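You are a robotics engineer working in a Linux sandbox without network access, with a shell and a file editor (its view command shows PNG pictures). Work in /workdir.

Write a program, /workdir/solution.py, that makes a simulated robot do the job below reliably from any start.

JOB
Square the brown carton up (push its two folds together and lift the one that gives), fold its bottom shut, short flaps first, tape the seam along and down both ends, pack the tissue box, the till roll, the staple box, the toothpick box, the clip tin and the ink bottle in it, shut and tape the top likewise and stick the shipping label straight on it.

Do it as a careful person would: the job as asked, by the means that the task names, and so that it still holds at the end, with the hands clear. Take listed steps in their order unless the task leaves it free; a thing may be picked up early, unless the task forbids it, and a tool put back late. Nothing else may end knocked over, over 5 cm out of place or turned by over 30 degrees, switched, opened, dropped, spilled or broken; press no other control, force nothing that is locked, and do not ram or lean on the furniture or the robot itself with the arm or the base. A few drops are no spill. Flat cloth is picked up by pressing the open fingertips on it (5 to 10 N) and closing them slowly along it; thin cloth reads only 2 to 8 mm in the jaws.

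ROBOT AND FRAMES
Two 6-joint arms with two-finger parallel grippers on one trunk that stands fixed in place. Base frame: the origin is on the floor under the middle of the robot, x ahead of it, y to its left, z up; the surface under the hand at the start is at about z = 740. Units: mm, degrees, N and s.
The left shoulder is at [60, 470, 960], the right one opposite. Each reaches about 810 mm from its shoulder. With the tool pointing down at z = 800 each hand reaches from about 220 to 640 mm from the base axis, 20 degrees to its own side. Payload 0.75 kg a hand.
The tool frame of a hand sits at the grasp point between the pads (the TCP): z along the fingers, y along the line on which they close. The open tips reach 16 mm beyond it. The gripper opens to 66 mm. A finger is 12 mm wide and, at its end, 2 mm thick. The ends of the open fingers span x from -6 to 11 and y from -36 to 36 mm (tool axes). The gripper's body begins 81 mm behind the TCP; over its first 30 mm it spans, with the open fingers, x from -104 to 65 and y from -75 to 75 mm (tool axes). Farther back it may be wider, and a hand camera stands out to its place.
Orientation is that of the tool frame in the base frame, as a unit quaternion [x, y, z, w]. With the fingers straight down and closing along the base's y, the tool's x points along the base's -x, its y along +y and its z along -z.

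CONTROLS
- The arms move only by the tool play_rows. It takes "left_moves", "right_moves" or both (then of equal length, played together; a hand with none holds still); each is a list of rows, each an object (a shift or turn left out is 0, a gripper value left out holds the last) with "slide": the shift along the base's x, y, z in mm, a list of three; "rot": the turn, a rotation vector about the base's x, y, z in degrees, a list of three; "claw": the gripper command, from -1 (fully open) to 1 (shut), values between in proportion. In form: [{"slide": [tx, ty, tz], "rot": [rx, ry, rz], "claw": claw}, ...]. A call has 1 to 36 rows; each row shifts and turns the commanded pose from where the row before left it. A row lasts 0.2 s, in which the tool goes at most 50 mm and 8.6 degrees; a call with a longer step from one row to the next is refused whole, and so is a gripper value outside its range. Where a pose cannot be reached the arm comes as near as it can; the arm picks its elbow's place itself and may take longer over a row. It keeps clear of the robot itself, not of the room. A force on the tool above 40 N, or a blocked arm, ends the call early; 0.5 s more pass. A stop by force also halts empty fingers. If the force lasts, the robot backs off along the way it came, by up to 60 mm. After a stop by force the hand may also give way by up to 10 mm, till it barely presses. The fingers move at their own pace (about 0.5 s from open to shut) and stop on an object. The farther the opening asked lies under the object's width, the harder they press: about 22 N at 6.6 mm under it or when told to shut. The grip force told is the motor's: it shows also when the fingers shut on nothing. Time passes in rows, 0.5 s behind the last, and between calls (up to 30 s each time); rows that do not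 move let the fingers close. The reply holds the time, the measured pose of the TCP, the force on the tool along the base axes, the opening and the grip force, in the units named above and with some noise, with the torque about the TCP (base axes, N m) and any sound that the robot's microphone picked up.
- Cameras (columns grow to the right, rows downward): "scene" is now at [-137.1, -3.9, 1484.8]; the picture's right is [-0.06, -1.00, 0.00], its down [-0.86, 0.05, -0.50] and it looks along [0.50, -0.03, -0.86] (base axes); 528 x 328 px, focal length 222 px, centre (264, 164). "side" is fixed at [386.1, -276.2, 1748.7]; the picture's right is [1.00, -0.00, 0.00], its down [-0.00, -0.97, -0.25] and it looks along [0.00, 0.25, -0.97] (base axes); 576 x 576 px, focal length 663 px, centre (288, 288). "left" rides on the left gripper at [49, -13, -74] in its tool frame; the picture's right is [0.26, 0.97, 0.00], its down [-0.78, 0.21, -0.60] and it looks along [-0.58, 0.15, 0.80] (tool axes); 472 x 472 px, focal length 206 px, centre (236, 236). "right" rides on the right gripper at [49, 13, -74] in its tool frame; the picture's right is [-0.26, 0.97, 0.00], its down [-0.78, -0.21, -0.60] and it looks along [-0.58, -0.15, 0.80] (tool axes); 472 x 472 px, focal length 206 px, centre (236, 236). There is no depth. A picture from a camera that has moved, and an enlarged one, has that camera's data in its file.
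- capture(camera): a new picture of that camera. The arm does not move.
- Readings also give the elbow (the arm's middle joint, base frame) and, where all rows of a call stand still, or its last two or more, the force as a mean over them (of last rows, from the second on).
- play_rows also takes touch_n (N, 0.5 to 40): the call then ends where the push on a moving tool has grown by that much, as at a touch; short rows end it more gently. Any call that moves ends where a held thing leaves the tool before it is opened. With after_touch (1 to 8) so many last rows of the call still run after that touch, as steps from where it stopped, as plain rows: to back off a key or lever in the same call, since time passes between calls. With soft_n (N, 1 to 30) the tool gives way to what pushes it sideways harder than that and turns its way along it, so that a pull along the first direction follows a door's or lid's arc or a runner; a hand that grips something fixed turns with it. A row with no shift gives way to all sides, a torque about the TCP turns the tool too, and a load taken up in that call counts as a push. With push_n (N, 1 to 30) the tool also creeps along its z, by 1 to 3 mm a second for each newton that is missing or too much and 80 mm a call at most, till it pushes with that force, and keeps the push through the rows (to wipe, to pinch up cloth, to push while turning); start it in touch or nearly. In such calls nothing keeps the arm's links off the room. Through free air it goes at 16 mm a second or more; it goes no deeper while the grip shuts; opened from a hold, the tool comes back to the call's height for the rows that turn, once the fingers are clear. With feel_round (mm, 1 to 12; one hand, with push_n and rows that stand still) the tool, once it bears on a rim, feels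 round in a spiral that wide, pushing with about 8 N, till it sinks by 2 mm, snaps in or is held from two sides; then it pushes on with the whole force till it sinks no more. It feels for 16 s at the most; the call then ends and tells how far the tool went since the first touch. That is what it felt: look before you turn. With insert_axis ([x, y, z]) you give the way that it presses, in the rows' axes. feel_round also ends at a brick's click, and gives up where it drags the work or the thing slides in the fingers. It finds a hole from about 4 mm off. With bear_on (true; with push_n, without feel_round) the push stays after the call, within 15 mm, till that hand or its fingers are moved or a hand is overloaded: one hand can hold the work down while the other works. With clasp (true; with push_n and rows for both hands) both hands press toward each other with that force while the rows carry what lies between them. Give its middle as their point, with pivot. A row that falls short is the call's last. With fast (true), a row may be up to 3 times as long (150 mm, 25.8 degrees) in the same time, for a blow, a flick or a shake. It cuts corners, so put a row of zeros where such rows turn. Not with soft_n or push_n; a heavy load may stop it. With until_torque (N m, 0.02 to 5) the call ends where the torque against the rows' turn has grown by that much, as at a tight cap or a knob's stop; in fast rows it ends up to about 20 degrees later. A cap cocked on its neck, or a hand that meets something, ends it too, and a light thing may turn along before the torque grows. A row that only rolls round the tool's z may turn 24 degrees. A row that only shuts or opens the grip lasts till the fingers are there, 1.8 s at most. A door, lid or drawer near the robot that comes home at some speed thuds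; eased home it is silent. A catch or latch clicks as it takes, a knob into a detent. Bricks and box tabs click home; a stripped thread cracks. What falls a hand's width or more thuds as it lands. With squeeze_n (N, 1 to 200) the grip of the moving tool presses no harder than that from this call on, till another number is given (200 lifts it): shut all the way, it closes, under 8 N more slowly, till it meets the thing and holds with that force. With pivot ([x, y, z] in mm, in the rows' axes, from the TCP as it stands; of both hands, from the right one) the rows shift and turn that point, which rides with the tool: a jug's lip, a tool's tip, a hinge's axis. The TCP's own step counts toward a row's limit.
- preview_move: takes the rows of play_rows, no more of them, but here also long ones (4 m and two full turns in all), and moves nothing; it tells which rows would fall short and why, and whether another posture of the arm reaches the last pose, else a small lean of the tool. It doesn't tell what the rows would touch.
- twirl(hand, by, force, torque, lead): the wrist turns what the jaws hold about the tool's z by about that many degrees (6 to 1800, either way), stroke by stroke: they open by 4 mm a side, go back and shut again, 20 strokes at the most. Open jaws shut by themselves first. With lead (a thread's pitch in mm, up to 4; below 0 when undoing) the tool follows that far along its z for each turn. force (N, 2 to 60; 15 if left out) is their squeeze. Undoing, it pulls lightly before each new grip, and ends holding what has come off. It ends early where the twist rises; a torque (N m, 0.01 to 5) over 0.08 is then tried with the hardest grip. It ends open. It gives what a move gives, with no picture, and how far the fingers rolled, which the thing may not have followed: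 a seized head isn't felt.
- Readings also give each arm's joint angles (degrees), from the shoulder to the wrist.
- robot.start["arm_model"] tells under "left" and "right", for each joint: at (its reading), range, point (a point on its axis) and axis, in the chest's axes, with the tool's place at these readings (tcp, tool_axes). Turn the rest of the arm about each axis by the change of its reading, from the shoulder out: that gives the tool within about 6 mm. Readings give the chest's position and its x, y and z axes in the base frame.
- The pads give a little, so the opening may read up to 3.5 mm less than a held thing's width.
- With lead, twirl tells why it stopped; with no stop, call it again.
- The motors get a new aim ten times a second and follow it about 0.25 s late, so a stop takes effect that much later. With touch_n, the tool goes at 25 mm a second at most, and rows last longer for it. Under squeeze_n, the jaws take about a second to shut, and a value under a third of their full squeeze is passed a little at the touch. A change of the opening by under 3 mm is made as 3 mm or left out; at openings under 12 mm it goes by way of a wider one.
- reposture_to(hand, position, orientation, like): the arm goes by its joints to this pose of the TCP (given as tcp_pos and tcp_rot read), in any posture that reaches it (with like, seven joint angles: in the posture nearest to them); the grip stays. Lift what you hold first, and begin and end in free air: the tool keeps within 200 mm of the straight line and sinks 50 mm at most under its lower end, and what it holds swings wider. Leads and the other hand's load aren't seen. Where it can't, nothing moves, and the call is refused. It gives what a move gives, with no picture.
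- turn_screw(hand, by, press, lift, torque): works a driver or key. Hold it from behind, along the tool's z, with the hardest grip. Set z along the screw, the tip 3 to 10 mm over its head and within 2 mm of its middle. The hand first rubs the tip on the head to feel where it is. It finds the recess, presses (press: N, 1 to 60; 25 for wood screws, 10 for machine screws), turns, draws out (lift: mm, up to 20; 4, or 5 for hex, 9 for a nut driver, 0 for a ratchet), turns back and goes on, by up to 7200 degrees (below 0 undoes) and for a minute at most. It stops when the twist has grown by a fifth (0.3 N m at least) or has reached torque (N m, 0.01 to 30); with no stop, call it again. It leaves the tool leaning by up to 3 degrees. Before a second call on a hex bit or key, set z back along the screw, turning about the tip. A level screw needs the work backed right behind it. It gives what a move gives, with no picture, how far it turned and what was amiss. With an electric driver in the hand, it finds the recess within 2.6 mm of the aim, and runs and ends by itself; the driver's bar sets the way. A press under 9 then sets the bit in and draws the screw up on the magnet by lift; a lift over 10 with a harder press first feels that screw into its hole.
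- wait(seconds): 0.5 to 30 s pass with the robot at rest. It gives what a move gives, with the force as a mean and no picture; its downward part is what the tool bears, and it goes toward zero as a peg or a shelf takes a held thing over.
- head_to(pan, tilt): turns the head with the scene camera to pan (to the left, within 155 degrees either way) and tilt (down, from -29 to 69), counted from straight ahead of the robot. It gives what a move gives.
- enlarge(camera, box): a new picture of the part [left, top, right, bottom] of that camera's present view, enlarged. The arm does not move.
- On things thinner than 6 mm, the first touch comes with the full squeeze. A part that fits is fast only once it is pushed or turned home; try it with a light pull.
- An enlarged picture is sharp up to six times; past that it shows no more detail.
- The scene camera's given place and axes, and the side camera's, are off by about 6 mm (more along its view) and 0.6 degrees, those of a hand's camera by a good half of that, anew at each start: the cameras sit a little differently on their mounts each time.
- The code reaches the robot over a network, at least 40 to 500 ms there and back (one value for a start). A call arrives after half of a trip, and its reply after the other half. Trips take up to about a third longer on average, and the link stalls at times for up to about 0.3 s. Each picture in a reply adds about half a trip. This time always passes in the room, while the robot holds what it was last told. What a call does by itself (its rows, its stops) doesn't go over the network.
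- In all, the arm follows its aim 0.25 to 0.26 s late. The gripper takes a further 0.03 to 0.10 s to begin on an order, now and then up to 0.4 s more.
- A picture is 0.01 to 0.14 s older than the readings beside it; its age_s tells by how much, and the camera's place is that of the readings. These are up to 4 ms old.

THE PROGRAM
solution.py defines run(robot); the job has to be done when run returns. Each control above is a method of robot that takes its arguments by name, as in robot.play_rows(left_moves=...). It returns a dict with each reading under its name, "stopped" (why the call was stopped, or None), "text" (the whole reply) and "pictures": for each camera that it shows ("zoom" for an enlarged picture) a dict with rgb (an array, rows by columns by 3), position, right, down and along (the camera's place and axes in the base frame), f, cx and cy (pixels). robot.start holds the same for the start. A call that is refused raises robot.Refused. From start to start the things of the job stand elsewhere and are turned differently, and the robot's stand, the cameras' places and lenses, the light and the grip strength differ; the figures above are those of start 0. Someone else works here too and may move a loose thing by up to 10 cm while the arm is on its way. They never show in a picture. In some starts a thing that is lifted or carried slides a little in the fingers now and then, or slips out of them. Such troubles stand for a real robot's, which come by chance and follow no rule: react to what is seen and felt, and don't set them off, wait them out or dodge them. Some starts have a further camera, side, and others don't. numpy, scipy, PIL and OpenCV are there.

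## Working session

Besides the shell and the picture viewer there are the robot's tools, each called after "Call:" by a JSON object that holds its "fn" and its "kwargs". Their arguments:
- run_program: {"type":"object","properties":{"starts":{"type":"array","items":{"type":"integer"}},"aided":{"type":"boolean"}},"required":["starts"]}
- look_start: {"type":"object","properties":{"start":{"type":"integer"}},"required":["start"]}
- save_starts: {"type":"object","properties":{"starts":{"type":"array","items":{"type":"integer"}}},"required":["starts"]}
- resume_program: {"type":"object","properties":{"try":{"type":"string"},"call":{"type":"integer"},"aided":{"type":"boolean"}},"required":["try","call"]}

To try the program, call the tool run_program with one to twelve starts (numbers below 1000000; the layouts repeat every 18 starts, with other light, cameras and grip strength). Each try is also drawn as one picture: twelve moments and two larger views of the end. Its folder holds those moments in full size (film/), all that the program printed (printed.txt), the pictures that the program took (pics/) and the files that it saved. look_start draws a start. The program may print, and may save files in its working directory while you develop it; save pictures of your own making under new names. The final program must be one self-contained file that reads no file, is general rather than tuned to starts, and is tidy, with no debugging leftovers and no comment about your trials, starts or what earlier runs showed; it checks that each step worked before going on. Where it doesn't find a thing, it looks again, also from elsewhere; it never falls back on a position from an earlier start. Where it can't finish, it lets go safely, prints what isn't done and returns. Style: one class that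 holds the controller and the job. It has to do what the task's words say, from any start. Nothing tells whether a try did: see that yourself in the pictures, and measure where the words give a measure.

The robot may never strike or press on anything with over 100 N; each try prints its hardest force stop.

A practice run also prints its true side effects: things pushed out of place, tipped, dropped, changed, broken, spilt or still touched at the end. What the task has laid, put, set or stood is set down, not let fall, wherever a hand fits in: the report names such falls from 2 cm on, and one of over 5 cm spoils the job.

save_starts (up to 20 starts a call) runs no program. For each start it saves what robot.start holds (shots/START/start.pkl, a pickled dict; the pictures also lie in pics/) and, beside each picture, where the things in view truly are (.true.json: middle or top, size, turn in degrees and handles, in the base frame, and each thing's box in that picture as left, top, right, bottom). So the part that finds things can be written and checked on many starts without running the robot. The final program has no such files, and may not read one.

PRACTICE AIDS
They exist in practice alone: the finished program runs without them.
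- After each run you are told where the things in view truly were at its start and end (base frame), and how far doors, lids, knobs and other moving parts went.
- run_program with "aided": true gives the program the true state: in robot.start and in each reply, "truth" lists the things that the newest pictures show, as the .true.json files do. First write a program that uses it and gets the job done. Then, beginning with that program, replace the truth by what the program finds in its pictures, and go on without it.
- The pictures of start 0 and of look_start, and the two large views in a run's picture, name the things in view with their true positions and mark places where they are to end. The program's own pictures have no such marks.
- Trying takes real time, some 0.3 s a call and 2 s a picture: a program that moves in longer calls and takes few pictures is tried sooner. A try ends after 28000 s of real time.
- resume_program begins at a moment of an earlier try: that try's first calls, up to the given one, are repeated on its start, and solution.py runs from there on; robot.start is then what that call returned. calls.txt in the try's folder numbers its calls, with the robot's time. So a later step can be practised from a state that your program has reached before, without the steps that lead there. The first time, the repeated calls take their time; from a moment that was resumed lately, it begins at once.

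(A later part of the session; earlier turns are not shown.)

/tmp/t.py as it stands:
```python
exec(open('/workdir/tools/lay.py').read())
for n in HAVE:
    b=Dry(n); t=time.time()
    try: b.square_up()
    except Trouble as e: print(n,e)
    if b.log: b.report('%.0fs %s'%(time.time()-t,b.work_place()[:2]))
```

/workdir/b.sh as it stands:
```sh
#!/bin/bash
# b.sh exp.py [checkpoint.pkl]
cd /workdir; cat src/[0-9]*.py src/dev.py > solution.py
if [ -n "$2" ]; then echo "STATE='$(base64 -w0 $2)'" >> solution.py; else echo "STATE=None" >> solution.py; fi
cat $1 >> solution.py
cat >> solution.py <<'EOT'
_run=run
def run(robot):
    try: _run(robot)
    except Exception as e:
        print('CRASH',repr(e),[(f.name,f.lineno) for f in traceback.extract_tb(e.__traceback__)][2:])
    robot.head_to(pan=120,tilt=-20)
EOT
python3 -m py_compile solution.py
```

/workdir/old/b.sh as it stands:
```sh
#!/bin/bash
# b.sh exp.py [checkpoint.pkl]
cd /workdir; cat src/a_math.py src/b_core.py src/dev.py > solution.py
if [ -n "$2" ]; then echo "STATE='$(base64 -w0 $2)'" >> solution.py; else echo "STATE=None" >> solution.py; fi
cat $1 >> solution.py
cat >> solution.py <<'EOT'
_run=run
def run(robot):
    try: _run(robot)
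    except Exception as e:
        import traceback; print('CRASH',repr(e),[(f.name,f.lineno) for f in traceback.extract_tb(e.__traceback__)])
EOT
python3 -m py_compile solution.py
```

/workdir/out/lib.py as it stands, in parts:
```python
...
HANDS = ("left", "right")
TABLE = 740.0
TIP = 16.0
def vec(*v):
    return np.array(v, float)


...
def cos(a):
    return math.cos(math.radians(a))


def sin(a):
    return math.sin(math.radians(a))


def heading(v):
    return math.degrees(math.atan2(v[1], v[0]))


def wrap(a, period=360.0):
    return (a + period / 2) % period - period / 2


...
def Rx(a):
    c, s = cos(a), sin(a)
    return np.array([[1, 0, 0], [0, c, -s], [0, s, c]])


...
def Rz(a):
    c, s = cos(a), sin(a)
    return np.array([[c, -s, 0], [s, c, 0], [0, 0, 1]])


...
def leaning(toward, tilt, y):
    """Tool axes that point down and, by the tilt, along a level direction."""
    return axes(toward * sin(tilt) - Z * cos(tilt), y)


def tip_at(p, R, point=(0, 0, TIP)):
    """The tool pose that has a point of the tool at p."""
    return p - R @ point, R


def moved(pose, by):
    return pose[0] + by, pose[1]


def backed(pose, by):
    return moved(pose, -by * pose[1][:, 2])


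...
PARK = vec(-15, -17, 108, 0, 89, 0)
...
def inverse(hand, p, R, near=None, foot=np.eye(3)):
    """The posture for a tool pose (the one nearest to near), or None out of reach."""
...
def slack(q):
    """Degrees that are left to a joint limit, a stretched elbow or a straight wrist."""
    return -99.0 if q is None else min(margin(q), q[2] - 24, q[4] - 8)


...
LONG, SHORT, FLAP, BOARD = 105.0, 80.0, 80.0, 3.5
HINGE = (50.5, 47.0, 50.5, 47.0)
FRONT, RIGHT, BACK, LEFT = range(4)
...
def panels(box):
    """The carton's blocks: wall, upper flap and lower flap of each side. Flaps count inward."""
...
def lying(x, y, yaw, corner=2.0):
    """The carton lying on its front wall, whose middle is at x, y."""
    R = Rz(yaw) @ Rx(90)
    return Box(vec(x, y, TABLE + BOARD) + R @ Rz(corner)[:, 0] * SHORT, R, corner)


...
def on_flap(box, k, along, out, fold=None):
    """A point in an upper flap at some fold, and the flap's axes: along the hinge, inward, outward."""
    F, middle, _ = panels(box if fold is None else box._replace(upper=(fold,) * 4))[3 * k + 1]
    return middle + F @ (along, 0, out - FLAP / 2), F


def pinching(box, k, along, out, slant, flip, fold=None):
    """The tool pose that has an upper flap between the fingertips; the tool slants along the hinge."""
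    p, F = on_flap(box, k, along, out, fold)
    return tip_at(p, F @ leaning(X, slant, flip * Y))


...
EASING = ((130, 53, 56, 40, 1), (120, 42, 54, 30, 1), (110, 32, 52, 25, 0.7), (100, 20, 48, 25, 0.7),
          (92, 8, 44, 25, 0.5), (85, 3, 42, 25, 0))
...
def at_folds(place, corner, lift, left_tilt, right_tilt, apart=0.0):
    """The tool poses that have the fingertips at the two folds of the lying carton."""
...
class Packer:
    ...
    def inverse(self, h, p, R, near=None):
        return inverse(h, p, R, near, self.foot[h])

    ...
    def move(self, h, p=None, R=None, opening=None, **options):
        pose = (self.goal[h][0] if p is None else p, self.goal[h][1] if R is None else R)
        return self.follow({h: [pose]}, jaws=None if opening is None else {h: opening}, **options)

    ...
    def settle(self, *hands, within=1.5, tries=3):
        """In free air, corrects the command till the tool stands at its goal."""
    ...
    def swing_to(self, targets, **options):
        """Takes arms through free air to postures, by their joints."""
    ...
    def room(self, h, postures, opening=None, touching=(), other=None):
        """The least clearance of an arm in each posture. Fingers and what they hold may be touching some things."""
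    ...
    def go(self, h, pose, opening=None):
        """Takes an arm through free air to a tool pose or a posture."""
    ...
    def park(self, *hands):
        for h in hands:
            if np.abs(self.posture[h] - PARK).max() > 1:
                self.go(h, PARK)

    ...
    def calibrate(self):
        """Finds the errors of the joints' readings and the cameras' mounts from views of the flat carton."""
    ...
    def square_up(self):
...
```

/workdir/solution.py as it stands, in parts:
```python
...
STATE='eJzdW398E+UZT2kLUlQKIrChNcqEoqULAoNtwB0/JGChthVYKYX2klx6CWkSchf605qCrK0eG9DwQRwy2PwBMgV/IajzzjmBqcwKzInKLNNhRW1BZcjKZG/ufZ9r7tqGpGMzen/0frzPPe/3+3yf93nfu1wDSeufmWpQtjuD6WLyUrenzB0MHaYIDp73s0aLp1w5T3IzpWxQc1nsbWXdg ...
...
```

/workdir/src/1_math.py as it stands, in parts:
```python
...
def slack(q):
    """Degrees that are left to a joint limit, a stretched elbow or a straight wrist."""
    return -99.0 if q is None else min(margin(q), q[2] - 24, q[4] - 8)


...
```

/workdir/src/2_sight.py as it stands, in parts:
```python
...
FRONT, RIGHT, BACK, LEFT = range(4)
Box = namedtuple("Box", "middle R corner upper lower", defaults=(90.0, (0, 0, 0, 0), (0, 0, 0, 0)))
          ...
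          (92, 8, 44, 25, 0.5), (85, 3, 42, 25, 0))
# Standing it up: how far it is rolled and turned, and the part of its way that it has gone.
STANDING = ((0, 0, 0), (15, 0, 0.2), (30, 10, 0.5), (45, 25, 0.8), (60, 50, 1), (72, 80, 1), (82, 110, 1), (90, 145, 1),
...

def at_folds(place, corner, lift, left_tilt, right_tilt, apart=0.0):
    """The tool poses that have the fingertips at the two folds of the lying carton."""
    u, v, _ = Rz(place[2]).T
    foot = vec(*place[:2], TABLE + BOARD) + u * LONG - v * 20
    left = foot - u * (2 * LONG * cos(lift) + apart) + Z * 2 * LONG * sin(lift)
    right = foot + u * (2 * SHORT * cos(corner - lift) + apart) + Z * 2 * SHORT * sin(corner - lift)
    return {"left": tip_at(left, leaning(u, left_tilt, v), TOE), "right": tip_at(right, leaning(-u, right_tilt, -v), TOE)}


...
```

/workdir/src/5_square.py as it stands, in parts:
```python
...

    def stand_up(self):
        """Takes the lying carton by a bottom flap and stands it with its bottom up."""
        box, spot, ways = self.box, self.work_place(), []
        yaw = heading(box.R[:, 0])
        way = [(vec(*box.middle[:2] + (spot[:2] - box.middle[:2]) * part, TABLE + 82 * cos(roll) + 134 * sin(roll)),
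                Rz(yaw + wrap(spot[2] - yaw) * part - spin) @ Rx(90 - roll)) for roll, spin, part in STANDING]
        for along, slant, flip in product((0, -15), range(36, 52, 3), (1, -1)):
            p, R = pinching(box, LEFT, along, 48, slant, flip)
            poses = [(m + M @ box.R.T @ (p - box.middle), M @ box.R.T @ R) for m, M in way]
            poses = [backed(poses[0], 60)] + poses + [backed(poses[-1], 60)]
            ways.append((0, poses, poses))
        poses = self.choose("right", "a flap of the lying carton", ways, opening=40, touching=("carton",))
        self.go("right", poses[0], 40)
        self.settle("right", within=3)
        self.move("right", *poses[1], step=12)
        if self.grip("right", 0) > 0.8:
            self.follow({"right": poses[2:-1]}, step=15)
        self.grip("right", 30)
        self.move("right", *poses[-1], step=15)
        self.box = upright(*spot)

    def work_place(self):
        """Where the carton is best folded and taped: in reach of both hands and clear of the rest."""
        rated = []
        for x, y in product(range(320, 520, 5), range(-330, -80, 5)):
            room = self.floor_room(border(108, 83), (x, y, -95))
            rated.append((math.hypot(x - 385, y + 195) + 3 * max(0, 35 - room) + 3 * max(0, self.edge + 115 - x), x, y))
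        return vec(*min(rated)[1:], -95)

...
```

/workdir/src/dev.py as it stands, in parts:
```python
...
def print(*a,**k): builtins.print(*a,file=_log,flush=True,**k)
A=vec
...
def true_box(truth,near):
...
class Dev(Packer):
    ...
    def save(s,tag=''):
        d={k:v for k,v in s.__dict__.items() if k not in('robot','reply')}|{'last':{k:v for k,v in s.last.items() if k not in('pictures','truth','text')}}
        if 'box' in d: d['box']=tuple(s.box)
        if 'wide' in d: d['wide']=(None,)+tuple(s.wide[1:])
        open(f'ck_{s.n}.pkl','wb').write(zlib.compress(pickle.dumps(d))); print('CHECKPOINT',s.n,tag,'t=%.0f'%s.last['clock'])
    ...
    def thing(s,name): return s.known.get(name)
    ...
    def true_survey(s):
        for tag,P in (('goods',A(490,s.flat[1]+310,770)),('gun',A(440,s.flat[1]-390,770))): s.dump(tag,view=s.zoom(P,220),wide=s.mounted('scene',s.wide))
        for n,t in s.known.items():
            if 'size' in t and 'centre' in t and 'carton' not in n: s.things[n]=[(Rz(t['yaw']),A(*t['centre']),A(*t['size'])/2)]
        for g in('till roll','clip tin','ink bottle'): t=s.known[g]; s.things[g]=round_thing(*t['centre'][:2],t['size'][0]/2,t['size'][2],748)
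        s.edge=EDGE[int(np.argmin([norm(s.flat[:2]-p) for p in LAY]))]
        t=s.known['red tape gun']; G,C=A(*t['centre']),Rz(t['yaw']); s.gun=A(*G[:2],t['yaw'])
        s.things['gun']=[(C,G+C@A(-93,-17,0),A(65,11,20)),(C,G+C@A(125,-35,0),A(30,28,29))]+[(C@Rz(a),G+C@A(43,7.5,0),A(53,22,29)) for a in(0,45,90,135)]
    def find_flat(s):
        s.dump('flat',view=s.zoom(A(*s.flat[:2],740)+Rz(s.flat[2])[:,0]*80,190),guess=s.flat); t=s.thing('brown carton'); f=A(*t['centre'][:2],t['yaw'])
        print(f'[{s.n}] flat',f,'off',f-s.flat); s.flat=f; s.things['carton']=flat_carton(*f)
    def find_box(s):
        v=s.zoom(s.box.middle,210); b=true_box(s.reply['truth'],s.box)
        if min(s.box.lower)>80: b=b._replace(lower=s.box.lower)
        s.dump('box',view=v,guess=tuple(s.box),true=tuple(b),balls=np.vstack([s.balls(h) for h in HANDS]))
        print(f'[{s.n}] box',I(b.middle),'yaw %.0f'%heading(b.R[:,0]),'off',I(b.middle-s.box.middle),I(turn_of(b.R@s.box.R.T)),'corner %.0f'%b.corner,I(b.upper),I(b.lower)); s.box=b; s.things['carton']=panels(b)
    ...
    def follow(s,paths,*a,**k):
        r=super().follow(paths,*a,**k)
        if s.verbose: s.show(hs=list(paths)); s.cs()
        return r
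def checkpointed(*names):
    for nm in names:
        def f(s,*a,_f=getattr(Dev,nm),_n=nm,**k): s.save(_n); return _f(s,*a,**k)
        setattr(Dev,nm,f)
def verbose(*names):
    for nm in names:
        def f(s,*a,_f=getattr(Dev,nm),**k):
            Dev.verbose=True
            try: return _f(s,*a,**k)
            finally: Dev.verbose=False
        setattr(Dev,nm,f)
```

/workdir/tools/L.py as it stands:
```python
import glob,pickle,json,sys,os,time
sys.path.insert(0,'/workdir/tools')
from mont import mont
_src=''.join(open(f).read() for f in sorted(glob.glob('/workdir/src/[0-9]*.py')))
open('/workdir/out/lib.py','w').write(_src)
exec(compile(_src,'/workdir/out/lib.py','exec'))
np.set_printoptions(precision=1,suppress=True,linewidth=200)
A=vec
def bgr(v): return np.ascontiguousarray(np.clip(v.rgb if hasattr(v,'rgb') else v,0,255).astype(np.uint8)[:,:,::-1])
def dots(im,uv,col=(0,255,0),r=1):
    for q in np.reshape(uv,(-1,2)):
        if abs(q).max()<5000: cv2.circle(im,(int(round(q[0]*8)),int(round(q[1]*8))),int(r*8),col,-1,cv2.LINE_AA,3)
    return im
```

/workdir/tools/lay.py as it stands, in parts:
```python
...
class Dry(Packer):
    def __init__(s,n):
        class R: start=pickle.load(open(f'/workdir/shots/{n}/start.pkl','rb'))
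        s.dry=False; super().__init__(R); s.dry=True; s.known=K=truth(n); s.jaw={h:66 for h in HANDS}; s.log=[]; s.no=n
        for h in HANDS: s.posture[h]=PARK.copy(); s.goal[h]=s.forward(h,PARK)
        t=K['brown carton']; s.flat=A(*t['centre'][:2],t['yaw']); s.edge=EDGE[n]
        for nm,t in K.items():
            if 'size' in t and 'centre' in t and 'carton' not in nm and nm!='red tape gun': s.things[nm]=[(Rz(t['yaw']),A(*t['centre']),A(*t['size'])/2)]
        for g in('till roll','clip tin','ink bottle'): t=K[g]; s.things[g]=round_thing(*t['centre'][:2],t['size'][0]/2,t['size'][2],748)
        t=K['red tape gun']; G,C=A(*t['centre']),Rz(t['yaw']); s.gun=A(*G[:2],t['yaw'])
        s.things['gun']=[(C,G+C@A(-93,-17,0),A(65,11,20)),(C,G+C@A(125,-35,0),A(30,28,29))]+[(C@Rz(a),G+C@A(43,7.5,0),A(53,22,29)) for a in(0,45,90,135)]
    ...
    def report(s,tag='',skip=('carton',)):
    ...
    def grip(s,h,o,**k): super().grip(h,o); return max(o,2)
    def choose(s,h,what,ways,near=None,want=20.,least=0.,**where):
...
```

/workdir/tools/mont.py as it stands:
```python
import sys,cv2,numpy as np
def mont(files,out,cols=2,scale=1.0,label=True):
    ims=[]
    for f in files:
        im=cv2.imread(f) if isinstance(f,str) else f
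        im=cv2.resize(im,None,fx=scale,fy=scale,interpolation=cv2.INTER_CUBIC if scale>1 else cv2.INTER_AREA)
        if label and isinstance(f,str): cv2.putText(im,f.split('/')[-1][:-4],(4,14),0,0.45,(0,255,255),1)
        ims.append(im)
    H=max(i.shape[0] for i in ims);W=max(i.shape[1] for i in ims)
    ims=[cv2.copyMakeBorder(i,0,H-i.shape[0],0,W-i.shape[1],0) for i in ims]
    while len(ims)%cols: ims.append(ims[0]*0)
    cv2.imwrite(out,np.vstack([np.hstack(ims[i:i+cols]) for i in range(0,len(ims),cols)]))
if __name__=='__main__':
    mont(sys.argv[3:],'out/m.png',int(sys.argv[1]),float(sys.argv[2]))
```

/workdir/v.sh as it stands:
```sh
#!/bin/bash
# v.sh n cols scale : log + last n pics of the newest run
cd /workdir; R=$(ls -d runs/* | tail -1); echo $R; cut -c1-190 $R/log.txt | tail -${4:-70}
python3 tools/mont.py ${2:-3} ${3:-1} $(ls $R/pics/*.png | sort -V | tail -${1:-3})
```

```bash
cd /workdir && python3 - <<'EOF'
s=open('src/dev.py').read()
s=s.replace("t=s.thing('brown carton'); f=A(*t['centre'][:2],t['yaw'])","b=true_box(s.reply['truth'],lying(*s.flat)); f=A(*panels(b)[0][1][:2],heading(b.R[:,0]))")
open('src/dev.py','w').write(s)
s=open('tools/lay.py').read()
s=s.replace("t=K['brown carton']; s.flat=A(*t['centre'][:2],t['yaw']);","t=K['brown carton inside']; s.flat=A(*(t['top']+Rz(t['yaw'])[:,1]*45)[:2],t['yaw']);")
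open('tools/lay.py','w').write(s)
EOF
cat > e.py <<'EOF'
checkpointed('square_up','stand_up')
def run(robot):
    b=Dev(robot); b.swing_to({h:PARK for h in HANDS}); b.calibrate(); b.true_survey(); b.square_up(); b.park('right'); b.find_box(); b.save()
EOF
./b.sh e.py
```

```text
(no output)
```

Call:
{"fn": "run_program", "kwargs": {"starts": [8,10], "aided": true}}

```text
start 8: the program ran to its end; ended at 190 s after 106 calls; force stops 2, the hardest at 40 N; side effects: none; picture: runs/060_start8/film.png
truly, at the start (base frame, mm): tissue box middle [524.0, 239.0, 768.0], turned -23.0 degrees; brown carton inside top [447.0, -123.0, 823.0], turned -94.0 degrees; till roll middle [465.0, 95.0, 776.0], turned -113.0 degrees; staple box middle [435.0, 276.0, 761.0], turned -23.0 degrees; toothpick box middle [375.0, 132.0, 763.0], turned -23.0 degrees; clip tin middle [405.0, 204.0, 762.0], turned -113.0 degrees; ink bottle middle [495.0, 167.0, 779.0], turned -113.0 degrees; shipping label middle [601.0, 123.0, 823.0], turned -113.0 degrees; brown carton left bottom flap middle [406.0, -95.0, 748.0], turned to 0.0 degrees (shut 90.0, open 0.0); brown carton front bottom flap middle [400.0, -120.0, 742.0], turned to 0.0 degrees (shut 90.0, open 0.0); goods board middle [527.0, 154.0, 744.0], turned -113.0 degrees; brown carton back bottom flap middle [390.0, -279.0, 751.0], turned to 0.0 degrees (shut 90.0, open 0.0); brown carton left wall middle [493.0, -100.0, 748.0], turned to 2.0 degrees (shut 90.0, open 0.0); label feeder middle [625.0, 113.0, 785.0], turned -113.0 degrees; brown carton back wall middle [481.0, -285.0, 751.0], turned to 178.0 degrees (shut 90.0, open 0.0); brown carton left top flap middle [580.0, -106.0, 748.0],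 turned to 0.0 degrees (shut 90.0, open 0.0)
truly, at the end (base frame, mm): brown carton middle [475.0, -179.0, 742.0], turned -56.0 degrees; tissue box middle [524.0, 239.0, 768.0], turned -23.0 degrees; brown carton inside top [438.0, -204.0, 823.0], turned -56.0 degrees; till roll middle [465.0, 95.0, 776.0], turned -113.0 degrees; staple box middle [435.0, 276.0, 761.0], turned -23.0 degrees; toothpick box middle [375.0, 132.0, 763.0], turned -23.0 degrees; clip tin middle [405.0, 204.0, 762.0], turned -113.0 degrees; ink bottle middle [495.0, 167.0, 779.0], turned -113.0 degrees; shipping label middle [601.0, 123.0, 823.0], turned -113.0 degrees; red tape gun middle [419.0, -492.0, 777.0], turned -7.0 degrees; brown carton back bottom flap middle [420.0, -260.0, 901.0], turned to 0.0 degrees (shut 90.0, open 0.0); tape gun board middle [420.0, -496.0, 744.0], turned -97.0 degrees; brown carton right bottom flap middle [473.0, -331.0, 821.0], turned to -0.0 degrees (shut 90.0, open 0.0); brown carton back wall middle [495.0, -209.0, 901.0], turned to 103.1 degrees (shut 90.0, open 0.0); brown carton right wall middle [546.0, -282.0, 821.0], turned to 76.9 degrees (shut 90.0, open 0.0); brown carton front bottom flap middle [400.0, -230.0, 742.0], turned to 0.1 degrees (shut 90.0, open 0.0)
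truly, parts that move: brown carton left bottom flap turns from 90 (shut) to 0 (open) degrees: 0 at the start, 0 to 0.4 on the way, 0.2 at the end; brown carton front bottom flap turns from 90 (shut) to 0 (open) degrees: 0 at the start, 0 to 0.1 on the way, 0.1 at the end; brown carton back bottom flap turns from 90 (shut) to 0 (open) degrees: 0 at the start, 0 to 0 on the way, 0 at the end; brown carton left wall turns from 90 (shut) to 0 (open) degrees: 2 at the start, 2 to 135 on the way, 76.9 at the end; brown carton back wall turns from 90 (shut) to 0 (open) degrees: 178 at the start, 45 to 178 on the way, 103.1 at the end; brown carton left top flap turns from 90 (shut) to 0 (open) degrees: 0 at the start, 0 to 0 on the way, 0 at the end; brown carton right bottom flap turns from 90 (shut) to 0 (open) degrees: -0 at the start, -0 to -0 on the way, -0 at the end; brown carton front top flap turns from 90 (shut) to 0 (open) degrees: 0 at the start, 0 to 0.3 on the way, 0.3 at the end

start 10: the program ran to its end; ended at 271 s after 143 calls; force stops 0; side effects: none; picture: runs/060_start10/film.png
truly, at the start (base frame, mm): tissue box middle [453.0, 236.0, 768.0], turned 7.0 degrees; brown carton inside top [436.0, -119.0, 823.0], turned -101.0 degrees; till roll middle [473.0, 81.0, 776.0], turned -83.0 degrees; staple box middle [357.0, 224.0, 761.0], turned 7.0 degrees; toothpick box middle [377.0, 69.0, 763.0], turned 7.0 degrees; clip tin middle [367.0, 146.0, 762.0], turned -83.0 degrees; ink bottle middle [463.0, 159.0, 779.0], turned -83.0 degrees; shipping label middle [577.0, 173.0, 823.0], turned -83.0 degrees; brown carton left bottom flap middle [399.0, -86.0, 748.0], turned to 0.0 degrees (shut 90.0, open 0.0); brown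 carton front bottom flap middle [390.0, -110.0, 742.0], turned to 0.0 degrees (shut 90.0, open 0.0); goods board middle [498.0, 163.0, 744.0], turned -83.0 degrees; brown carton left wall middle [485.0, -103.0, 748.0], turned to 2.0 degrees (shut 90.0, open 0.0); brown carton back bottom flap middle [359.0, -267.0, 751.0], turned to 0.0 degrees (shut 90.0, open 0.0); brown carton back wall middle [449.0, -285.0, 751.0], turned to 178.0 degrees (shut 90.0, open 0.0); label feeder middle [603.0, 176.0, 785.0], turned -83.0 degrees; brown carton left top flap middle [570.0, -120.0, 748.0], turned to 0.0 degrees (shut 90.0, open 0.0)
truly, at the end (base frame, mm): brown carton middle [403.0, -196.0, 742.0], turned -46.0 degrees; tissue box middle [453.0, 238.0, 768.0], turned 7.0 degrees; brown carton inside top [371.0, -227.0, 823.0], turned -46.0 degrees; till roll middle [472.0, 83.0, 776.0], turned -83.0 degrees; staple box middle [357.0, 227.0, 761.0], turned 7.0 degrees; toothpick box middle [375.0, 72.0, 763.0], turned 7.0 degrees; clip tin middle [366.0, 150.0, 762.0], turned -83.0 degrees; ink bottle middle [462.0, 161.0, 779.0], turned -83.0 degrees; shipping label middle [577.0, 174.0, 823.0], turned -83.0 degrees; brown carton back bottom flap middle [357.0, -280.0, 903.0], turned to -0.9 degrees (shut 90.0, open 0.0); brown carton right bottom flap middle [423.0, -344.0, 822.0], turned to 0.7 degrees (shut 90.0, open 0.0); red tape gun middle [441.0, -479.0, 777.0], turned -9.0 degrees; tape gun board middle [441.0, -483.0, 744.0], turned -99.0 degrees; brown carton back wall middle [423.0, -217.0, 903.0], turned to 100.6 degrees (shut 90.0, open 0.0); brown carton right wall middle [487.0, -284.0, 822.0], turned to 79.4 degrees (shut 90.0, open 0.0); brown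 carton left bottom flap middle [276.0, -189.0, 823.0], turned to 0.2 degrees (shut 90.0, open 0.0)
truly, parts that move: brown carton left bottom flap turns from 90 (shut) to 0 (open) degrees: 0 at the start, 0 to 0.4 on the way, 0.2 at the end; brown carton front bottom flap turns from 90 (shut) to 0 (open) degrees: 0 at the start, 0 to 0.4 on the way, 0.4 at the end; brown carton left wall turns from 90 (shut) to 0 (open) degrees: 2 at the start, 2 to 135 on the way, 79.4 at the end; brown carton back bottom flap turns from 90 (shut) to 0 (open) degrees: 0 at the start, -1 to 0 on the way, -0.9 at the end; brown carton back wall turns from 90 (shut) to 0 (open) degrees: 178 at the start, 45 to 178 on the way, 100.6 at the end; brown carton left top flap turns from 90 (shut) to 0 (open) degrees: 0 at the start, 0 to 0 on the way, 0 at the end; brown carton back top flap turns from 90 (shut) to 0 (open) degrees: 0 at the start, -1.7 to 0 on the way, -1 at the end; brown carton right bottom flap turns from 90 (shut) to 0 (open) degrees: -0 at the start, -0 to 0.7 on the way, 0.7 at the end
```

```bash
cd /workdir && tail -n 40 runs/060_*/log.txt | cut -c1-220
```

```text
==> runs/060_start10/log.txt <==
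views 21 flat [ 482.9 -133.2 -101.8]
CHECKPOINT 49 square_up t=91
[50] flat [ 479.5 -127.9 -101.1] off [-3.4  5.3  0.7]
[57] flat [526.2 -57.2 -85.1] off [ 6.6 -2.5 -3.3]
[64] flat [ 468.1 -109.3  -63.5] off [10.6  1.  -4.7]
[71] flat [ 400.  -123.1  -50.2] off [10.6  2.6 -3.1]
prise 0.5 False
[93] flat [ 379.3 -139.6  -42.3] off [-17.5 -20.5   7.8]
[100] flat [ 390.5 -125.3  -47.3] off [-1.4 -0.5  0.2]
prise 2 True
[131] th=135 span=151 | l e=[-1 -4  4] r=1 f=[1 1 9] op=24 | r e=[ 0 -3  1] r=0 f=[-3 -1  3] op=24
[142] box [ 413 -207  822] yaw -46 off [-22  -9   1] [0 0 1] corner 79 [ 0  1 -1  0] [0 0 0 0]
CHECKPOINT 142 stand_up t=267
CRASH RuntimeError('the right hand finds no way to a flap of the lying carton') [('f', 1078), ('square_up', 960), ('f', 1078), ('stand_up', 929), ('choose', 663)]

==> runs/060_start8/log.txt <==
views 21 flat [ 492.2 -126.2  -94. ]
CHECKPOINT 49 square_up t=86
[50] flat [ 490.8 -125.1  -93.7] off [-1.3  1.   0.4]
[57] flat [ 472.5 -117.1  -80.5] off [ 33.3  -0.4 -21.8]
[64] flat [ 397.5 -104.7  -55.8] off [ 6.9 -1.8 -3. ]
   [81] STOP stopped in row 5 (left hand): the force on the tool passed its limit at 40 N (the readings are from after the 
   [82] STOP stopped in row 7 (left hand): the force on the tool passed its limit at 40 N (the readings are from after the 
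prise 0.5 True
[94] th=135 span=149 | l e=[-2  1 -3] r=0 f=[11  0 -1] op=24 | r e=[-1  3  3] r=1 f=[-2  0 -1] op=24
[105] box [ 485 -194  822] yaw -56 off [-1  3  0] [0 0 0] corner 77 [0 0 0 0] [0 0 0 0]
CHECKPOINT 105 stand_up t=187
CRASH RuntimeError('the right hand finds no way to a flap of the lying carton') [('f', 1078), ('square_up', 960), ('f', 1078), ('stand_up', 929), ('choose', 663)]
```

```bash
cd /workdir
cat > /tmp/t2.py <<'EOF'
exec(open('/workdir/tools/lay.py').read())
b=Dry(0); b.things={k:b.things[k] for k in('table','trunk')}
# feasibility of the start pinch alone
for yaw in(-50,-70,-90,-110):
  for y in(-140,-200,-260):
    o=f'yaw {yaw} y {y}: '
    for x in(360,400,440,480):
        box=lying(x,y,yaw,78); b.things['carton']=panels(box); r={}
        for k in(LEFT,RIGHT,BACK):
            best=(-99,0)
            for along,slant,flip,fold in product((0,-15,15) if k!=BACK else (-50,0,50),range(-60,61,6),(1,-1),(0,) if k!=BACK else (0,-20)):
                P=pinching(box,k,along,48,slant,flip,fold); qs=[b.inverse('right',*p) for p in(P,backed(P,45))]; s=min(map(slack,qs))
                if s>max(0,best[0]) and max(q[2] for q in qs)<148:
                    best=max(best,(min(s,b.room('right',qs,40,('carton',)).min()*2),slant))
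            r[k]=best
        l=min(slack(b.inverse(h,*p)) for h,p in at_folds(A(x,y,yaw),*EASING[-1][:4]).items())
        o+=f'| x{x} e{l:3.0f} '+' '.join(f'{"FRBL"[k]}{v[0]:3.0f}/{v[1]:3d}' for k,v in r.items())
    print(o)
EOF
python3 /tmp/t2.py
```

```text
yaw -50 y -140: | x360 e  8 L -9/ 54 R -2/-54 B 31/ 48| x400 e  5 L  0/ 48 R 13/-48 B 37/ 42| x440 e  3 L  4/ 42 R 32/-30 B 39/-42| x480 e  2 L  3/ 48 R 38/-24 B 41/ 18
yaw -50 y -200: | x360 e 13 L-99/  0 R -9/-60 B 31/ 48| x400 e 11 L-99/  0 R 13/-48 B 34/ 42| x440 e 11 L -1/ 54 R 33/-30 B 36/ 30| x480 e 11 L  8/ 48 R 39/-24 B 41/ 18
yaw -50 y -260: | x360 e  7 L-99/  0 R -2/-54 B 31/ 42| x400 e  5 L-99/  0 R 30/-42 B 33/ 24| x440 e  1 L-17/ 60 R 35/-24 B 39/ 18| x480 e -7 L -1/ 54 R 40/-24 B 41/ 12
yaw -70 y -140: | x360 e -2 L 15/ 36 R-99/  0 B 44/-12| x400 e -0 L 15/ 36 R-16/-60 B 43/-12| x440 e  3 L 20/ 42 R -9/-60 B 44/-12| x480 e  7 L 17/ 42 R  6/-48 B 45/-12
yaw -70 y -200: | x360 e -3 L 13/ 48 R-99/  0 B 36/-18| x400 e  2 L 13/ 48 R-99/  0 B 36/-18| x440 e  6 L 13/ 48 R -9/-60 B 37/-18| x480 e 12 L 10/ 48 R 12/-48 B 38/-18
yaw -70 y -260: | x360 e  7 L-99/  0 R-99/  0 B 25/-30| x400 e 10 L-17/ 60 R-99/  0 B 25/-30| x440 e  6 L -1/ 54 R -9/-60 B 33/-42| x480 e -1 L  5/ 48 R 13/-48 B 36/-42
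yaw -90 y -140: | x360 e 17 L 16/ 36 R-97/  0 B 51/  6| x400 e 21 L 19/ 36 R-80/  0 B 51/  6| x440 e 18 L 35/ 42 R -9/-60 B 52/  6| x480 e 13 L 34/ 36 R  7/-48 B 51/ -6
yaw -90 y -200: | x360 e 18 L 16/ 36 R-99/  0 B 44/  0| x400 e 15 L 19/ 36 R-99/  0 B 47/ -6| x440 e 10 L 29/ 42 R-99/  0 B 50/ -6| x480 e  3 L 29/ 42 R-99/  0 B 52/ -6
yaw -90 y -260: | x360 e 10 L 13/ 48 R-99/  0 B 40/-12| x400 e  4 L 14/ 42 R-99/  0 B 41/-12| x440 e -5 L 23/ 48 R-99/  0 B 43/-12| x480 e-99 L 21/ 42 R-99/  0 B 45/-12
yaw -110 y -140: | x360 e 16 L 20/ 36 R -4/-36 B 41/ 18| x400 e 11 L 28/ 48 R  4/-42 B 45/ 12| x440 e  3 L 26/ 48 R 13/-48 B 47/ 12| x480 e-99 L 23/ 42 R 15/-42 B 49/  6
yaw -110 y -200: | x360 e  7 L 20/ 36 R-71/-30 B 43/ 12| x400 e -1 L 33/ 42 R-15/-36 B 47/ 12| x440 e-99 L 33/ 48 R 10/-48 B 47/ 12| x480 e-99 L 32/ 48 R 13/-48 B 51/  6
yaw -110 y -260: | x360 e-99 L 20/ 36 R-97/  0 B 43/ 12| x400 e-99 L 32/ 48 R-97/  0 B 45/  6| x440 e-99 L 33/ 48 R-65/  0 B 49/  6| x480 e-99 L 34/ 42 R-29/-12 B 52/  6
```

```bash
cd /workdir && python3 - <<'EOF'
s=open('src/2_sight.py').read()
a=s.index('# Standing it up'); b=s.index('def at_folds')
s=s[:a]+'''# Standing it up: how far it is rolled, and the part of its way that it has gone.
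STANDING = ((0, 0), (15, 0.1), (30, 0.25), (45, 0.45), (60, 0.7), (75, 0.9), (90, 1))


'''+s[b:]
open('src/2_sight.py','w').write(s)
s=open('src/5_square.py').read()
a=s.index('    def stand_up'); b=s.index('    def work_place')
s=s[:a]+'''    def stand_up(self):
        """Takes the open carton by a long flap and stands it at the work place."""
        box, spot, ways = self.box, self.work_place(), []
        start, lies = vec(*box.middle[:2], heading(box.R[:, 0])), box.R[2, 2] < 0.7
        spot[2] = start[2] + wrap(spot[2] - start[2], 180)
        boxes = []
        for roll, part in STANDING:
            x, y, yaw = start + (spot - start) * part
            boxes.append(box._replace(middle=vec(x, y, box.middle[2]), R=Rz(yaw)))
            if lies:
                boxes[-1] = Box(vec(x, y, TABLE + 82 * cos(roll) + 131 * sin(roll)), Rz(yaw) @ Rx(90 - roll),
                                box.corner, (roll / 5 - 18,) * 4)
        for k, along, slant, flip in product((BACK,) if lies else (FRONT, BACK), (-40, 0, 40), range(-48, 49, 8), (1, -1)):
            poses = [pinching(step, k, along, 48, slant, flip) for step in boxes]
            poses = [backed(poses[0], 50)] + poses + [backed(poses[-1], 60)]
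            ways.append((abs(along) / 8 + abs(slant) / 16, poses, poses))
        poses = self.choose("right", "a flap of the carton", ways, opening=60, touching=("carton",))
        self.go("right", poses[0], 60)
        self.settle("right", within=3)
        self.move("right", *poses[1], step=12)
        if self.grip("right", 0) > 0.8:
            self.follow({"right": poses[2:-1]}, step=15, hold=1)
            self.box = boxes[-1]
        self.grip("right", 36)
        self.move("right", *backed(self.goal["right"], 60), step=15)
        self.things["carton"] = panels(self.box)

'''+s[b:]
open('src/5_square.py','w').write(s)
EOF
python3 /tmp/t.py
cat > /tmp/t2.py <<'EOF'
exec(open('/workdir/tools/lay.py').read())
for yaw,y,x in product((-45,-70,-110),(-140,-260),(380,480)):
    b=Dry(0); b.things={k:b.things[k] for k in('table','trunk')}; b.box=lying(x,y,yaw,78); b.find_box()
    try: b.stand_up(); b.report(f'{x} {y} {yaw}')
    except Trouble as e: print(x,y,yaw,e)
EOF
python3 /tmp/t2.py | sed 's/| l sl.*| r/| r/'
```

```text
0 8s [ 385. -195.] | l sl 6@182/285 [ 43 64 51 48 54 -88] q2max 108 cl 3 clip ti | r sl 9@80/285 [ 2 24 148 96 31 -166] q2max 149 cl 6 gun arms 22@48  slide[-18. -12.  -4.]
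1 9s [ 385. -195.] | l sl 13@201/306 [ 48 57 66 53 40 -87] q2max 108 cl 7 toothpi | r sl 14@99/306 [ -9 25 144 73 35 -161] q2max 145 cl 10 tape gu arms 49@38  slide[-112.  -44.   12.]
2 9s [ 385. -195.] | l sl 10@40/301 [55 60 56 0 25 0] q2max 108 cl 1 toothpi | r sl 24@91/301 [ -16 29 130 50 43 -151] q2max 153 cl 2 gun arms 68@38  slide[-75.  -5.  13.]
3 8s [ 385. -150.] | l sl 20@97/309 [ 50 34 114 55 20 -90] q2max 122 cl -4 toothpi | r sl 18@97/309 [ 11 26 142 81 33 -157] q2max 143 cl -0 gun arms 40@38  slide[-139.    1.    0.]
4 7s [ 435. -195.] | l sl 16@43/318 [ 50 54 70 -31 22 44] q2max 108 cl 11 staple | r sl 18@43/318 [34 52 65 0 53 0] q2max 151 cl 7 gun arms 67@65  slide[-138.  -52.   -9.]
5 9s [ 385. -195.] | l sl 12@194/305 [ 56 58 63 36 22 -48] q2max 108 cl 15 tissue | r sl 20@304/305 [ 35 31 49 -6 106 -51] q2max 157 cl 9 gun arms 88@59  slide[-26.  20.  16.]
6 7s [ 385. -195.] | l sl 10@180/304 [ 65 40 87 -70 10 77] q2max 108 cl 24 till ro | r sl 5@93/304 [ 2 65 49 26 87 -132] q2max 148 cl 7 gun arms 63@40  slide[-45.  -6.  29.]
7 8s [ 405. -195.] | l sl 12@38/301 [ 49 58 55 24 53 -64] q2max 108 cl 17 staple | r sl 26@300/301 [ 31 29 52 0 100 -54] q2max 151 cl 5 tape gu arms 84@60  slide[-111.   21.   19.]
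8 9s [ 385. -195.] | l sl 8@43/310 [ 54 62 53 -23 30 34] q2max 108 cl 8 toothpi | r sl 29@100/310 [ -2 30 130 58 40 -146] q2max 137 cl 8 tape gu arms 64@39  slide[-118.   38.    6.]
9 8s [ 385. -195.] | l sl 15@136/288 [ 47 31 100 73 15 -87] q2max 108 cl 21 goods b | r sl 14@192/288 [ 9 52 38 24 95 -102] q2max 135 cl 9 gun arms 52@48  slide[14. 11.  4.]
10 8s [ 385. -195.] | l sl 12@187/295 [ 50 58 63 32 21 -42] q2max 108 cl 0 till ro | r sl 7@84/295 [ 0 63 54 31 80 -123] q2max 148 cl 1 gun arms 78@52  slide[ 5. 31. 34.]
11 8s [ 385. -195.] | l sl 5@44/315 [ 54 65 53 -48 20 59] q2max 108 cl 15 label f | r sl 23@283/315 [ 87 -3 155 -92 68 60] q2max 155 cl 7 tape gu arms 74@44  slide[-161.  -14.   18.]
   way 56 room [ 1 14 37 41 14] [(1, 'carton'), (1, 'label feeder'), (9, 'table')]
13 10s [ 385. -195.] | l sl 8@202/310 [ 56 62 56 43 33 -64] q2max 108 cl 16 label f | r sl 23@279/310 [ 88 -1 155 -84 73 62] q2max 155 cl 19 tape gu arms 99@71  slide[-70.  15.   0.] slide[-53.  -9.  10.]
   way 49 room [-2  5 19 34 -5] [(-5, 'trunk'), (9, 'table'), (85, 'label feeder')]
16 7s [ 415. -195.] | l sl 3@67/334 [ 55 67 42 38 53 -73] q2max 108 cl 15 label f | r sl 23@121/334 [ -25 30 129 44 46 -152] q2max 155 cl 5 tape gu arms 74@83  slide[-95. -16.   0.] slide[-77.  -8.  18.]
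0 380 -140 -45 | r sl 23@16/48 [ 0 -1 155 100 67 -55] q2max 155 cl 88 trunk arms 646@36 
0 480 -140 -45 | r sl 27@28/48 [ 24 -3 122 66 27 19] q2max 141 cl 134 table arms 634@35 
0 380 -260 -45 | r sl 23@15/47 [-25 0 155 85 73 -59] q2max 155 cl 77 trunk arms 656@37 
0 480 -260 -45 | r sl 29@29/48 [ 15 -12 125 46 29 36] q2max 144 cl 135 table arms 644@38 
0 380 -140 -70 | r sl 22@25/58 [ 89 -4 156 -100 64 61] q2max 156 cl 43 trunk arms 547@45 
0 480 -140 -70 | r sl 27@25/56 [ 60 0 151 -128 51 66] q2max 151 cl 76 trunk arms 548@43 
0 380 -260 -70 | r sl 10@56/57 [ 39 39 36 -13 116 -51] q2max 165 cl 41 trunk arms 533@56 
0 480 -260 -70 | r sl 19@15/48 [-12 -4 159 114 62 -59] q2max 159 cl 95 trunk arms 674@38 
0 380 -140 -110 | r sl 27@18/55 [ 94 18 105 -62 99 40] q2max 109 cl 43 trunk arms 402@20 
0 480 -140 -110 | r sl 29@51/52 [ 32 24 59 0 97 -53] q2max 108 cl 65 trunk arms 431@20 
0 380 -260 -110 | r sl 29@54/55 [ 32 24 59 0 97 -53] q2max 135 cl 43 trunk arms 519@21 
0 480 -260 -110 | r sl 29@50/51 [ 32 24 59 0 97 -53] q2max 130 cl 65 trunk arms 542@19 
```

```bash
cd /workdir && sed -i 's/min(margin(q), q\[2\] - 24, q\[4\] - 8)/min(margin(q), q[2] - 24, 168 - q[2], q[4] - 8)/; s/a joint limit, a stretched elbow or a straight wrist/a joint limit, a stretched or folded elbow or a straight wrist/' src/1_math.py && cat > e.py <<'EOF'
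verbose('stand_up')
def run(robot):
    b=Dev(robot,STATE); b.stand_up(); b.find_box(); b.save()
EOF
./b.sh e.py runs/060_start10/ck_142.pkl
```

```text
(no output)
```

Call:
{"fn": "resume_program", "kwargs": {"try": "060_start10", "call": 142, "aided": true}}

```text
start 10: the program ran to its end; ended at 288 s after 8 calls; force stops 0; side effects: none; picture: runs/061_start10/film.png
truly, at the start (base frame, mm): tissue box middle [453.0, 236.0, 768.0], turned 7.0 degrees; brown carton inside top [436.0, -119.0, 823.0], turned -101.0 degrees; till roll middle [473.0, 81.0, 776.0], turned -83.0 degrees; staple box middle [357.0, 224.0, 761.0], turned 7.0 degrees; toothpick box middle [377.0, 69.0, 763.0], turned 7.0 degrees; clip tin middle [367.0, 146.0, 762.0], turned -83.0 degrees; ink bottle middle [463.0, 159.0, 779.0], turned -83.0 degrees; shipping label middle [577.0, 173.0, 823.0], turned -83.0 degrees; brown carton left bottom flap middle [399.0, -86.0, 748.0], turned to 0.0 degrees (shut 90.0, open 0.0); brown carton front bottom flap middle [390.0, -110.0, 742.0], turned to 0.0 degrees (shut 90.0, open 0.0); goods board middle [498.0, 163.0, 744.0], turned -83.0 degrees; brown carton left wall middle [485.0, -103.0, 748.0], turned to 2.0 degrees (shut 90.0, open 0.0); brown carton back bottom flap middle [359.0, -267.0, 751.0], turned to 0.0 degrees (shut 90.0, open 0.0); brown carton back wall middle [449.0, -285.0, 751.0], turned to 178.0 degrees (shut 90.0, open 0.0); label feeder middle [603.0, 176.0, 785.0], turned -83.0 degrees; brown carton left top flap middle [570.0, -120.0, 748.0], turned to 0.0 degrees (shut 90.0, open 0.0)
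truly, at the end (base frame, mm): brown carton middle [301.0, -165.0, 871.0], turned -93.0 degrees; tissue box middle [453.0, 238.0, 768.0], turned 7.0 degrees; brown carton inside top [382.0, -170.0, 916.0], turned -93.0 degrees; till roll middle [472.0, 83.0, 776.0], turned -83.0 degrees; staple box middle [357.0, 227.0, 761.0], turned 7.0 degrees; toothpick box middle [375.0, 72.0, 763.0], turned 7.0 degrees; clip tin middle [366.0, 150.0, 762.0], turned -83.0 degrees; ink bottle middle [462.0, 161.0, 779.0], turned -83.0 degrees; shipping label middle [577.0, 174.0, 823.0], turned -83.0 degrees; brown carton back bottom flap middle [455.0, -217.0, 963.0], turned to 0.5 degrees (shut 90.0, open 0.0); brown carton right bottom flap middle [371.0, -297.0, 959.0], turned to 0.7 degrees (shut 90.0, open 0.0); brown carton back wall middle [456.0, -217.0, 871.0], turned to 105.5 degrees (shut 90.0, open 0.0); brown carton front bottom flap middle [301.0, -165.0, 963.0], turned to 0.3 degrees (shut 90.0, open 0.0); brown carton left bottom flap middle [385.0, -85.0, 959.0], turned to 0.2 degrees (shut 90.0, open 0.0); brown carton right wall middle [371.0, -298.0, 871.0], turned to 74.5 degrees (shut 90.0, open 0.0); brown carton left wall middle [385.0, -84.0, 871.0], turned to 74.5 degrees (shut 90.0, open 0.0)
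truly, parts that move: brown carton left bottom flap turns from 90 (shut) to 0 (open) degrees: 0 at the start, 0 to 0.4 on the way, 0.2 at the end; brown carton front bottom flap turns from 90 (shut) to 0 (open) degrees: 0 at the start, 0 to 0.4 on the way, 0.3 at the end; brown carton left wall turns from 90 (shut) to 0 (open) degrees: 2 at the start, 2 to 135 on the way, 74.5 at the end; brown carton back bottom flap turns from 90 (shut) to 0 (open) degrees: 0 at the start, -8.9 to 0.5 on the way, 0.5 at the end; brown carton back wall turns from 90 (shut) to 0 (open) degrees: 178 at the start, 45 to 178 on the way, 105.5 at the end; brown carton left top flap turns from 90 (shut) to 0 (open) degrees: 0 at the start, 0 to 0 on the way, 0 at the end; brown carton back top flap turns from 90 (shut) to 0 (open) degrees: 0 at the start, -1.7 to 0 on the way, -0.1 at the end; brown carton front top flap turns from 90 (shut) to 0 (open) degrees: 0 at the start, 0 to 0.1 on the way, 0 at the end
```

```bash
cd /workdir && ./v.sh 1 1 1
```

```text
runs/061_start10
[144]  | r e=[-2  2  0] r=1 f=[3 5 0] op=60
       [ 403 -196  742] yaw=-46 tilt=0 Bb=-1 Bt=-1 Bw=101 Fb=0 Lb=0 Lw=79 Rb=1 
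[146]  | r e=[-3  1  3] r=1 f=[ 0  1 -2] op=2
       [ 302 -164  874] yaw=-94 tilt=91 Bb=0 Bt=-0 Bw=106 Fb=0 Lb=0 Lw=74 Rb=1 
[148]  | r e=[-5  2 -1] r=1 f=[ 0 -1  3] op=36
       [ 301 -165  871] yaw=-93 tilt=90 Bb=0 Bt=-0 Bw=106 Fb=0 Lb=0 Lw=74 Rb=1 
[149] box [ 378 -191  872] yaw -93 off [-7  4  1] [0 0 2] corner 75 [0 1 0 0] [0 0 0 0]
CHECKPOINT 149  t=285
```

View /workdir/out/m.png

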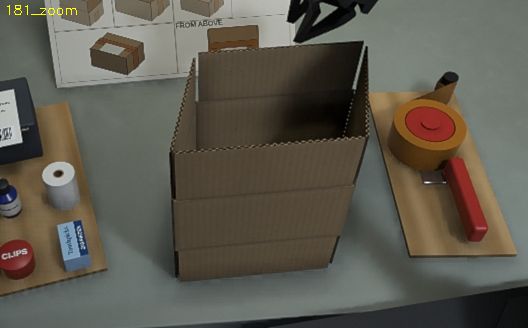

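```bash
cd /workdir
python3 - <<'EOF'
s=open('src/5_square.py').read()
s=s.replace('''        for k, along, slant, flip in product((BACK,) if lies else (FRONT, BACK), (-40, 0, 40), range(-48, 49, 8), (1, -1)):
            poses = [pinching(step, k, along, 48, slant, flip) for step in boxes]''','''        for along, slant, flip in product((-40, 0, 40), range(-48, 49, 8), (1, -1)):
            poses = [pinching(step, BACK, along, 48, slant, flip) for step in boxes]''')
s=s.replace('''            self.box = boxes[-1]
''','''            self.box = boxes[-1]
            for extra in (0, 15, 30, 45):
                self.find_box()
                skew = 2 * SHORT * cos(self.box.corner)
                if abs(skew) < 10:
                    break
                drag = Rz(spot[2])[:, 0] * (skew + math.copysign(extra, skew))
                self.follow({"right": [moved(poses[-2], drag), poses[-2]]}, step=10, hold=1)
''')
open('src/5_square.py','w').write(s)
EOF
cat > src/6_fold.py <<'EOF'

    # ---- folding the flaps ----

    def on_top(self, along, across, up=0.0):
        """A point counted from the middle of the carton's shut top."""
        return self.box.middle + self.box.R @ vec(along, across, HINGE[FRONT] + BOARD + up)

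    def behind_flap(self, k, along, out, fold):
        p, F = on_flap(self.box, k, along, out, fold)
        return p - 3 * F[:, 1]

    def fold_short_flaps(self):
        """Both hands fold a short flap each; the right hand's open jaws then hold both down."""
        u, v, _ = self.box.R.T
        self.point = {h: vec(0, 0, TIP) for h in HANDS}
        folds = (-14, 0, 20, 40, 60, 80, 95, 106, 106, 106)
        later = (-14, 0, 20, 40, 55, 65, 72, 78, 92, 104)
        ways = {h: [] for h in HANDS}
        for tilt, aside in product((35, 40, 45, 50), (0, 10, 20, 30)):
            R = Rz(aside) @ leaning(u, tilt, v)
            poses = [tip_at(self.behind_flap(LEFT, 0, 58 - fold / 6, fold), R) for fold in folds]
            ways["left"].append((tilt / 3 + aside / 3, poses, poses))
        for tilt, flip in product((0, 10), (1, -1)):
            R = leaning(-u, tilt, flip * u)
            poses = [tip_at(self.behind_flap(RIGHT, 0, 58 + fold / 8, fold), R, (0, 34 * flip, TIP)) for fold in later]
            ways["right"].append((tilt, poses, poses))
        return ways
EOF
cat > e.py <<'EOF'
def run(robot):
    b=Dev(robot,STATE); b.stand_up(); b.find_box(); b.save()
EOF
./b.sh e.py runs/060_start10/ck_142.pkl
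```

```text
(no output)
```

Call:
{"fn": "resume_program", "kwargs": {"try": "060_start10", "call": 142, "aided": true}}

```text
start 10: the program ran to its end; ended at 303 s after 16 calls; force stops 0; side effects: none; picture: runs/062_start10/film.png
truly, at the start (base frame, mm): tissue box middle [453.0, 236.0, 768.0], turned 7.0 degrees; brown carton inside top [436.0, -119.0, 823.0], turned -101.0 degrees; till roll middle [473.0, 81.0, 776.0], turned -83.0 degrees; staple box middle [357.0, 224.0, 761.0], turned 7.0 degrees; toothpick box middle [377.0, 69.0, 763.0], turned 7.0 degrees; clip tin middle [367.0, 146.0, 762.0], turned -83.0 degrees; ink bottle middle [463.0, 159.0, 779.0], turned -83.0 degrees; shipping label middle [577.0, 173.0, 823.0], turned -83.0 degrees; brown carton left bottom flap middle [399.0, -86.0, 748.0], turned to 0.0 degrees (shut 90.0, open 0.0); brown carton front bottom flap middle [390.0, -110.0, 742.0], turned to 0.0 degrees (shut 90.0, open 0.0); goods board middle [498.0, 163.0, 744.0], turned -83.0 degrees; brown carton left wall middle [485.0, -103.0, 748.0], turned to 2.0 degrees (shut 90.0, open 0.0); brown carton back bottom flap middle [359.0, -267.0, 751.0], turned to 0.0 degrees (shut 90.0, open 0.0); brown carton back wall middle [449.0, -285.0, 751.0], turned to 178.0 degrees (shut 90.0, open 0.0); label feeder middle [603.0, 176.0, 785.0], turned -83.0 degrees; brown carton left top flap middle [570.0, -120.0, 748.0], turned to 0.0 degrees (shut 90.0, open 0.0)
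truly, at the end (base frame, mm): brown carton middle [297.0, -188.0, 871.0], turned -93.0 degrees; tissue box middle [453.0, 238.0, 768.0], turned 7.0 degrees; brown carton inside top [379.0, -192.0, 916.0], turned -93.0 degrees; till roll middle [472.0, 83.0, 776.0], turned -83.0 degrees; staple box middle [357.0, 227.0, 761.0], turned 7.0 degrees; toothpick box middle [375.0, 72.0, 763.0], turned 7.0 degrees; clip tin middle [366.0, 150.0, 762.0], turned -83.0 degrees; ink bottle middle [462.0, 161.0, 779.0], turned -83.0 degrees; shipping label middle [577.0, 174.0, 823.0], turned -83.0 degrees; brown carton back bottom flap middle [458.0, -218.0, 963.0], turned to 0.5 degrees (shut 90.0, open 0.0); brown carton right bottom flap middle [371.0, -309.0, 959.0], turned to 0.7 degrees (shut 90.0, open 0.0); brown carton back wall middle [458.0, -218.0, 871.0], turned to 97.6 degrees (shut 90.0, open 0.0); brown carton left bottom flap middle [384.0, -96.0, 959.0], turned to 0.2 degrees (shut 90.0, open 0.0); brown carton front bottom flap middle [297.0, -188.0, 963.0], turned to 0.3 degrees (shut 90.0, open 0.0); brown carton right wall middle [371.0, -310.0, 871.0], turned to 82.4 degrees (shut 90.0, open 0.0); brown carton left wall middle [384.0, -96.0, 871.0], turned to 82.4 degrees (shut 90.0, open 0.0)
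truly, parts that move: brown carton left bottom flap turns from 90 (shut) to 0 (open) degrees: 0 at the start, 0 to 0.2 on the way, 0.2 at the end; brown carton front bottom flap turns from 90 (shut) to 0 (open) degrees: 0 at the start, 0 to 0.4 on the way, 0.3 at the end; brown carton left wall turns from 90 (shut) to 0 (open) degrees: 2 at the start, 2 to 82.4 on the way, 82.4 at the end; brown carton back bottom flap turns from 90 (shut) to 0 (open) degrees: 0 at the start, -9.3 to 1.1 on the way, 0.5 at the end; brown carton back wall turns from 90 (shut) to 0 (open) degrees: 178 at the start, 97.6 to 178 on the way, 97.6 at the end; brown carton left top flap turns from 90 (shut) to 0 (open) degrees: 0 at the start, 0 to 0 on the way, 0 at the end; brown carton right bottom flap turns from 90 (shut) to 0 (open) degrees: 0.7 at the start, 0.7 to 0.7 on the way, 0.7 at the end; brown carton right wall turns from 90 (shut) to 0 (open) degrees: 79.4 at the start, 75 to 82.4 on the way, 82.4 at the end
```

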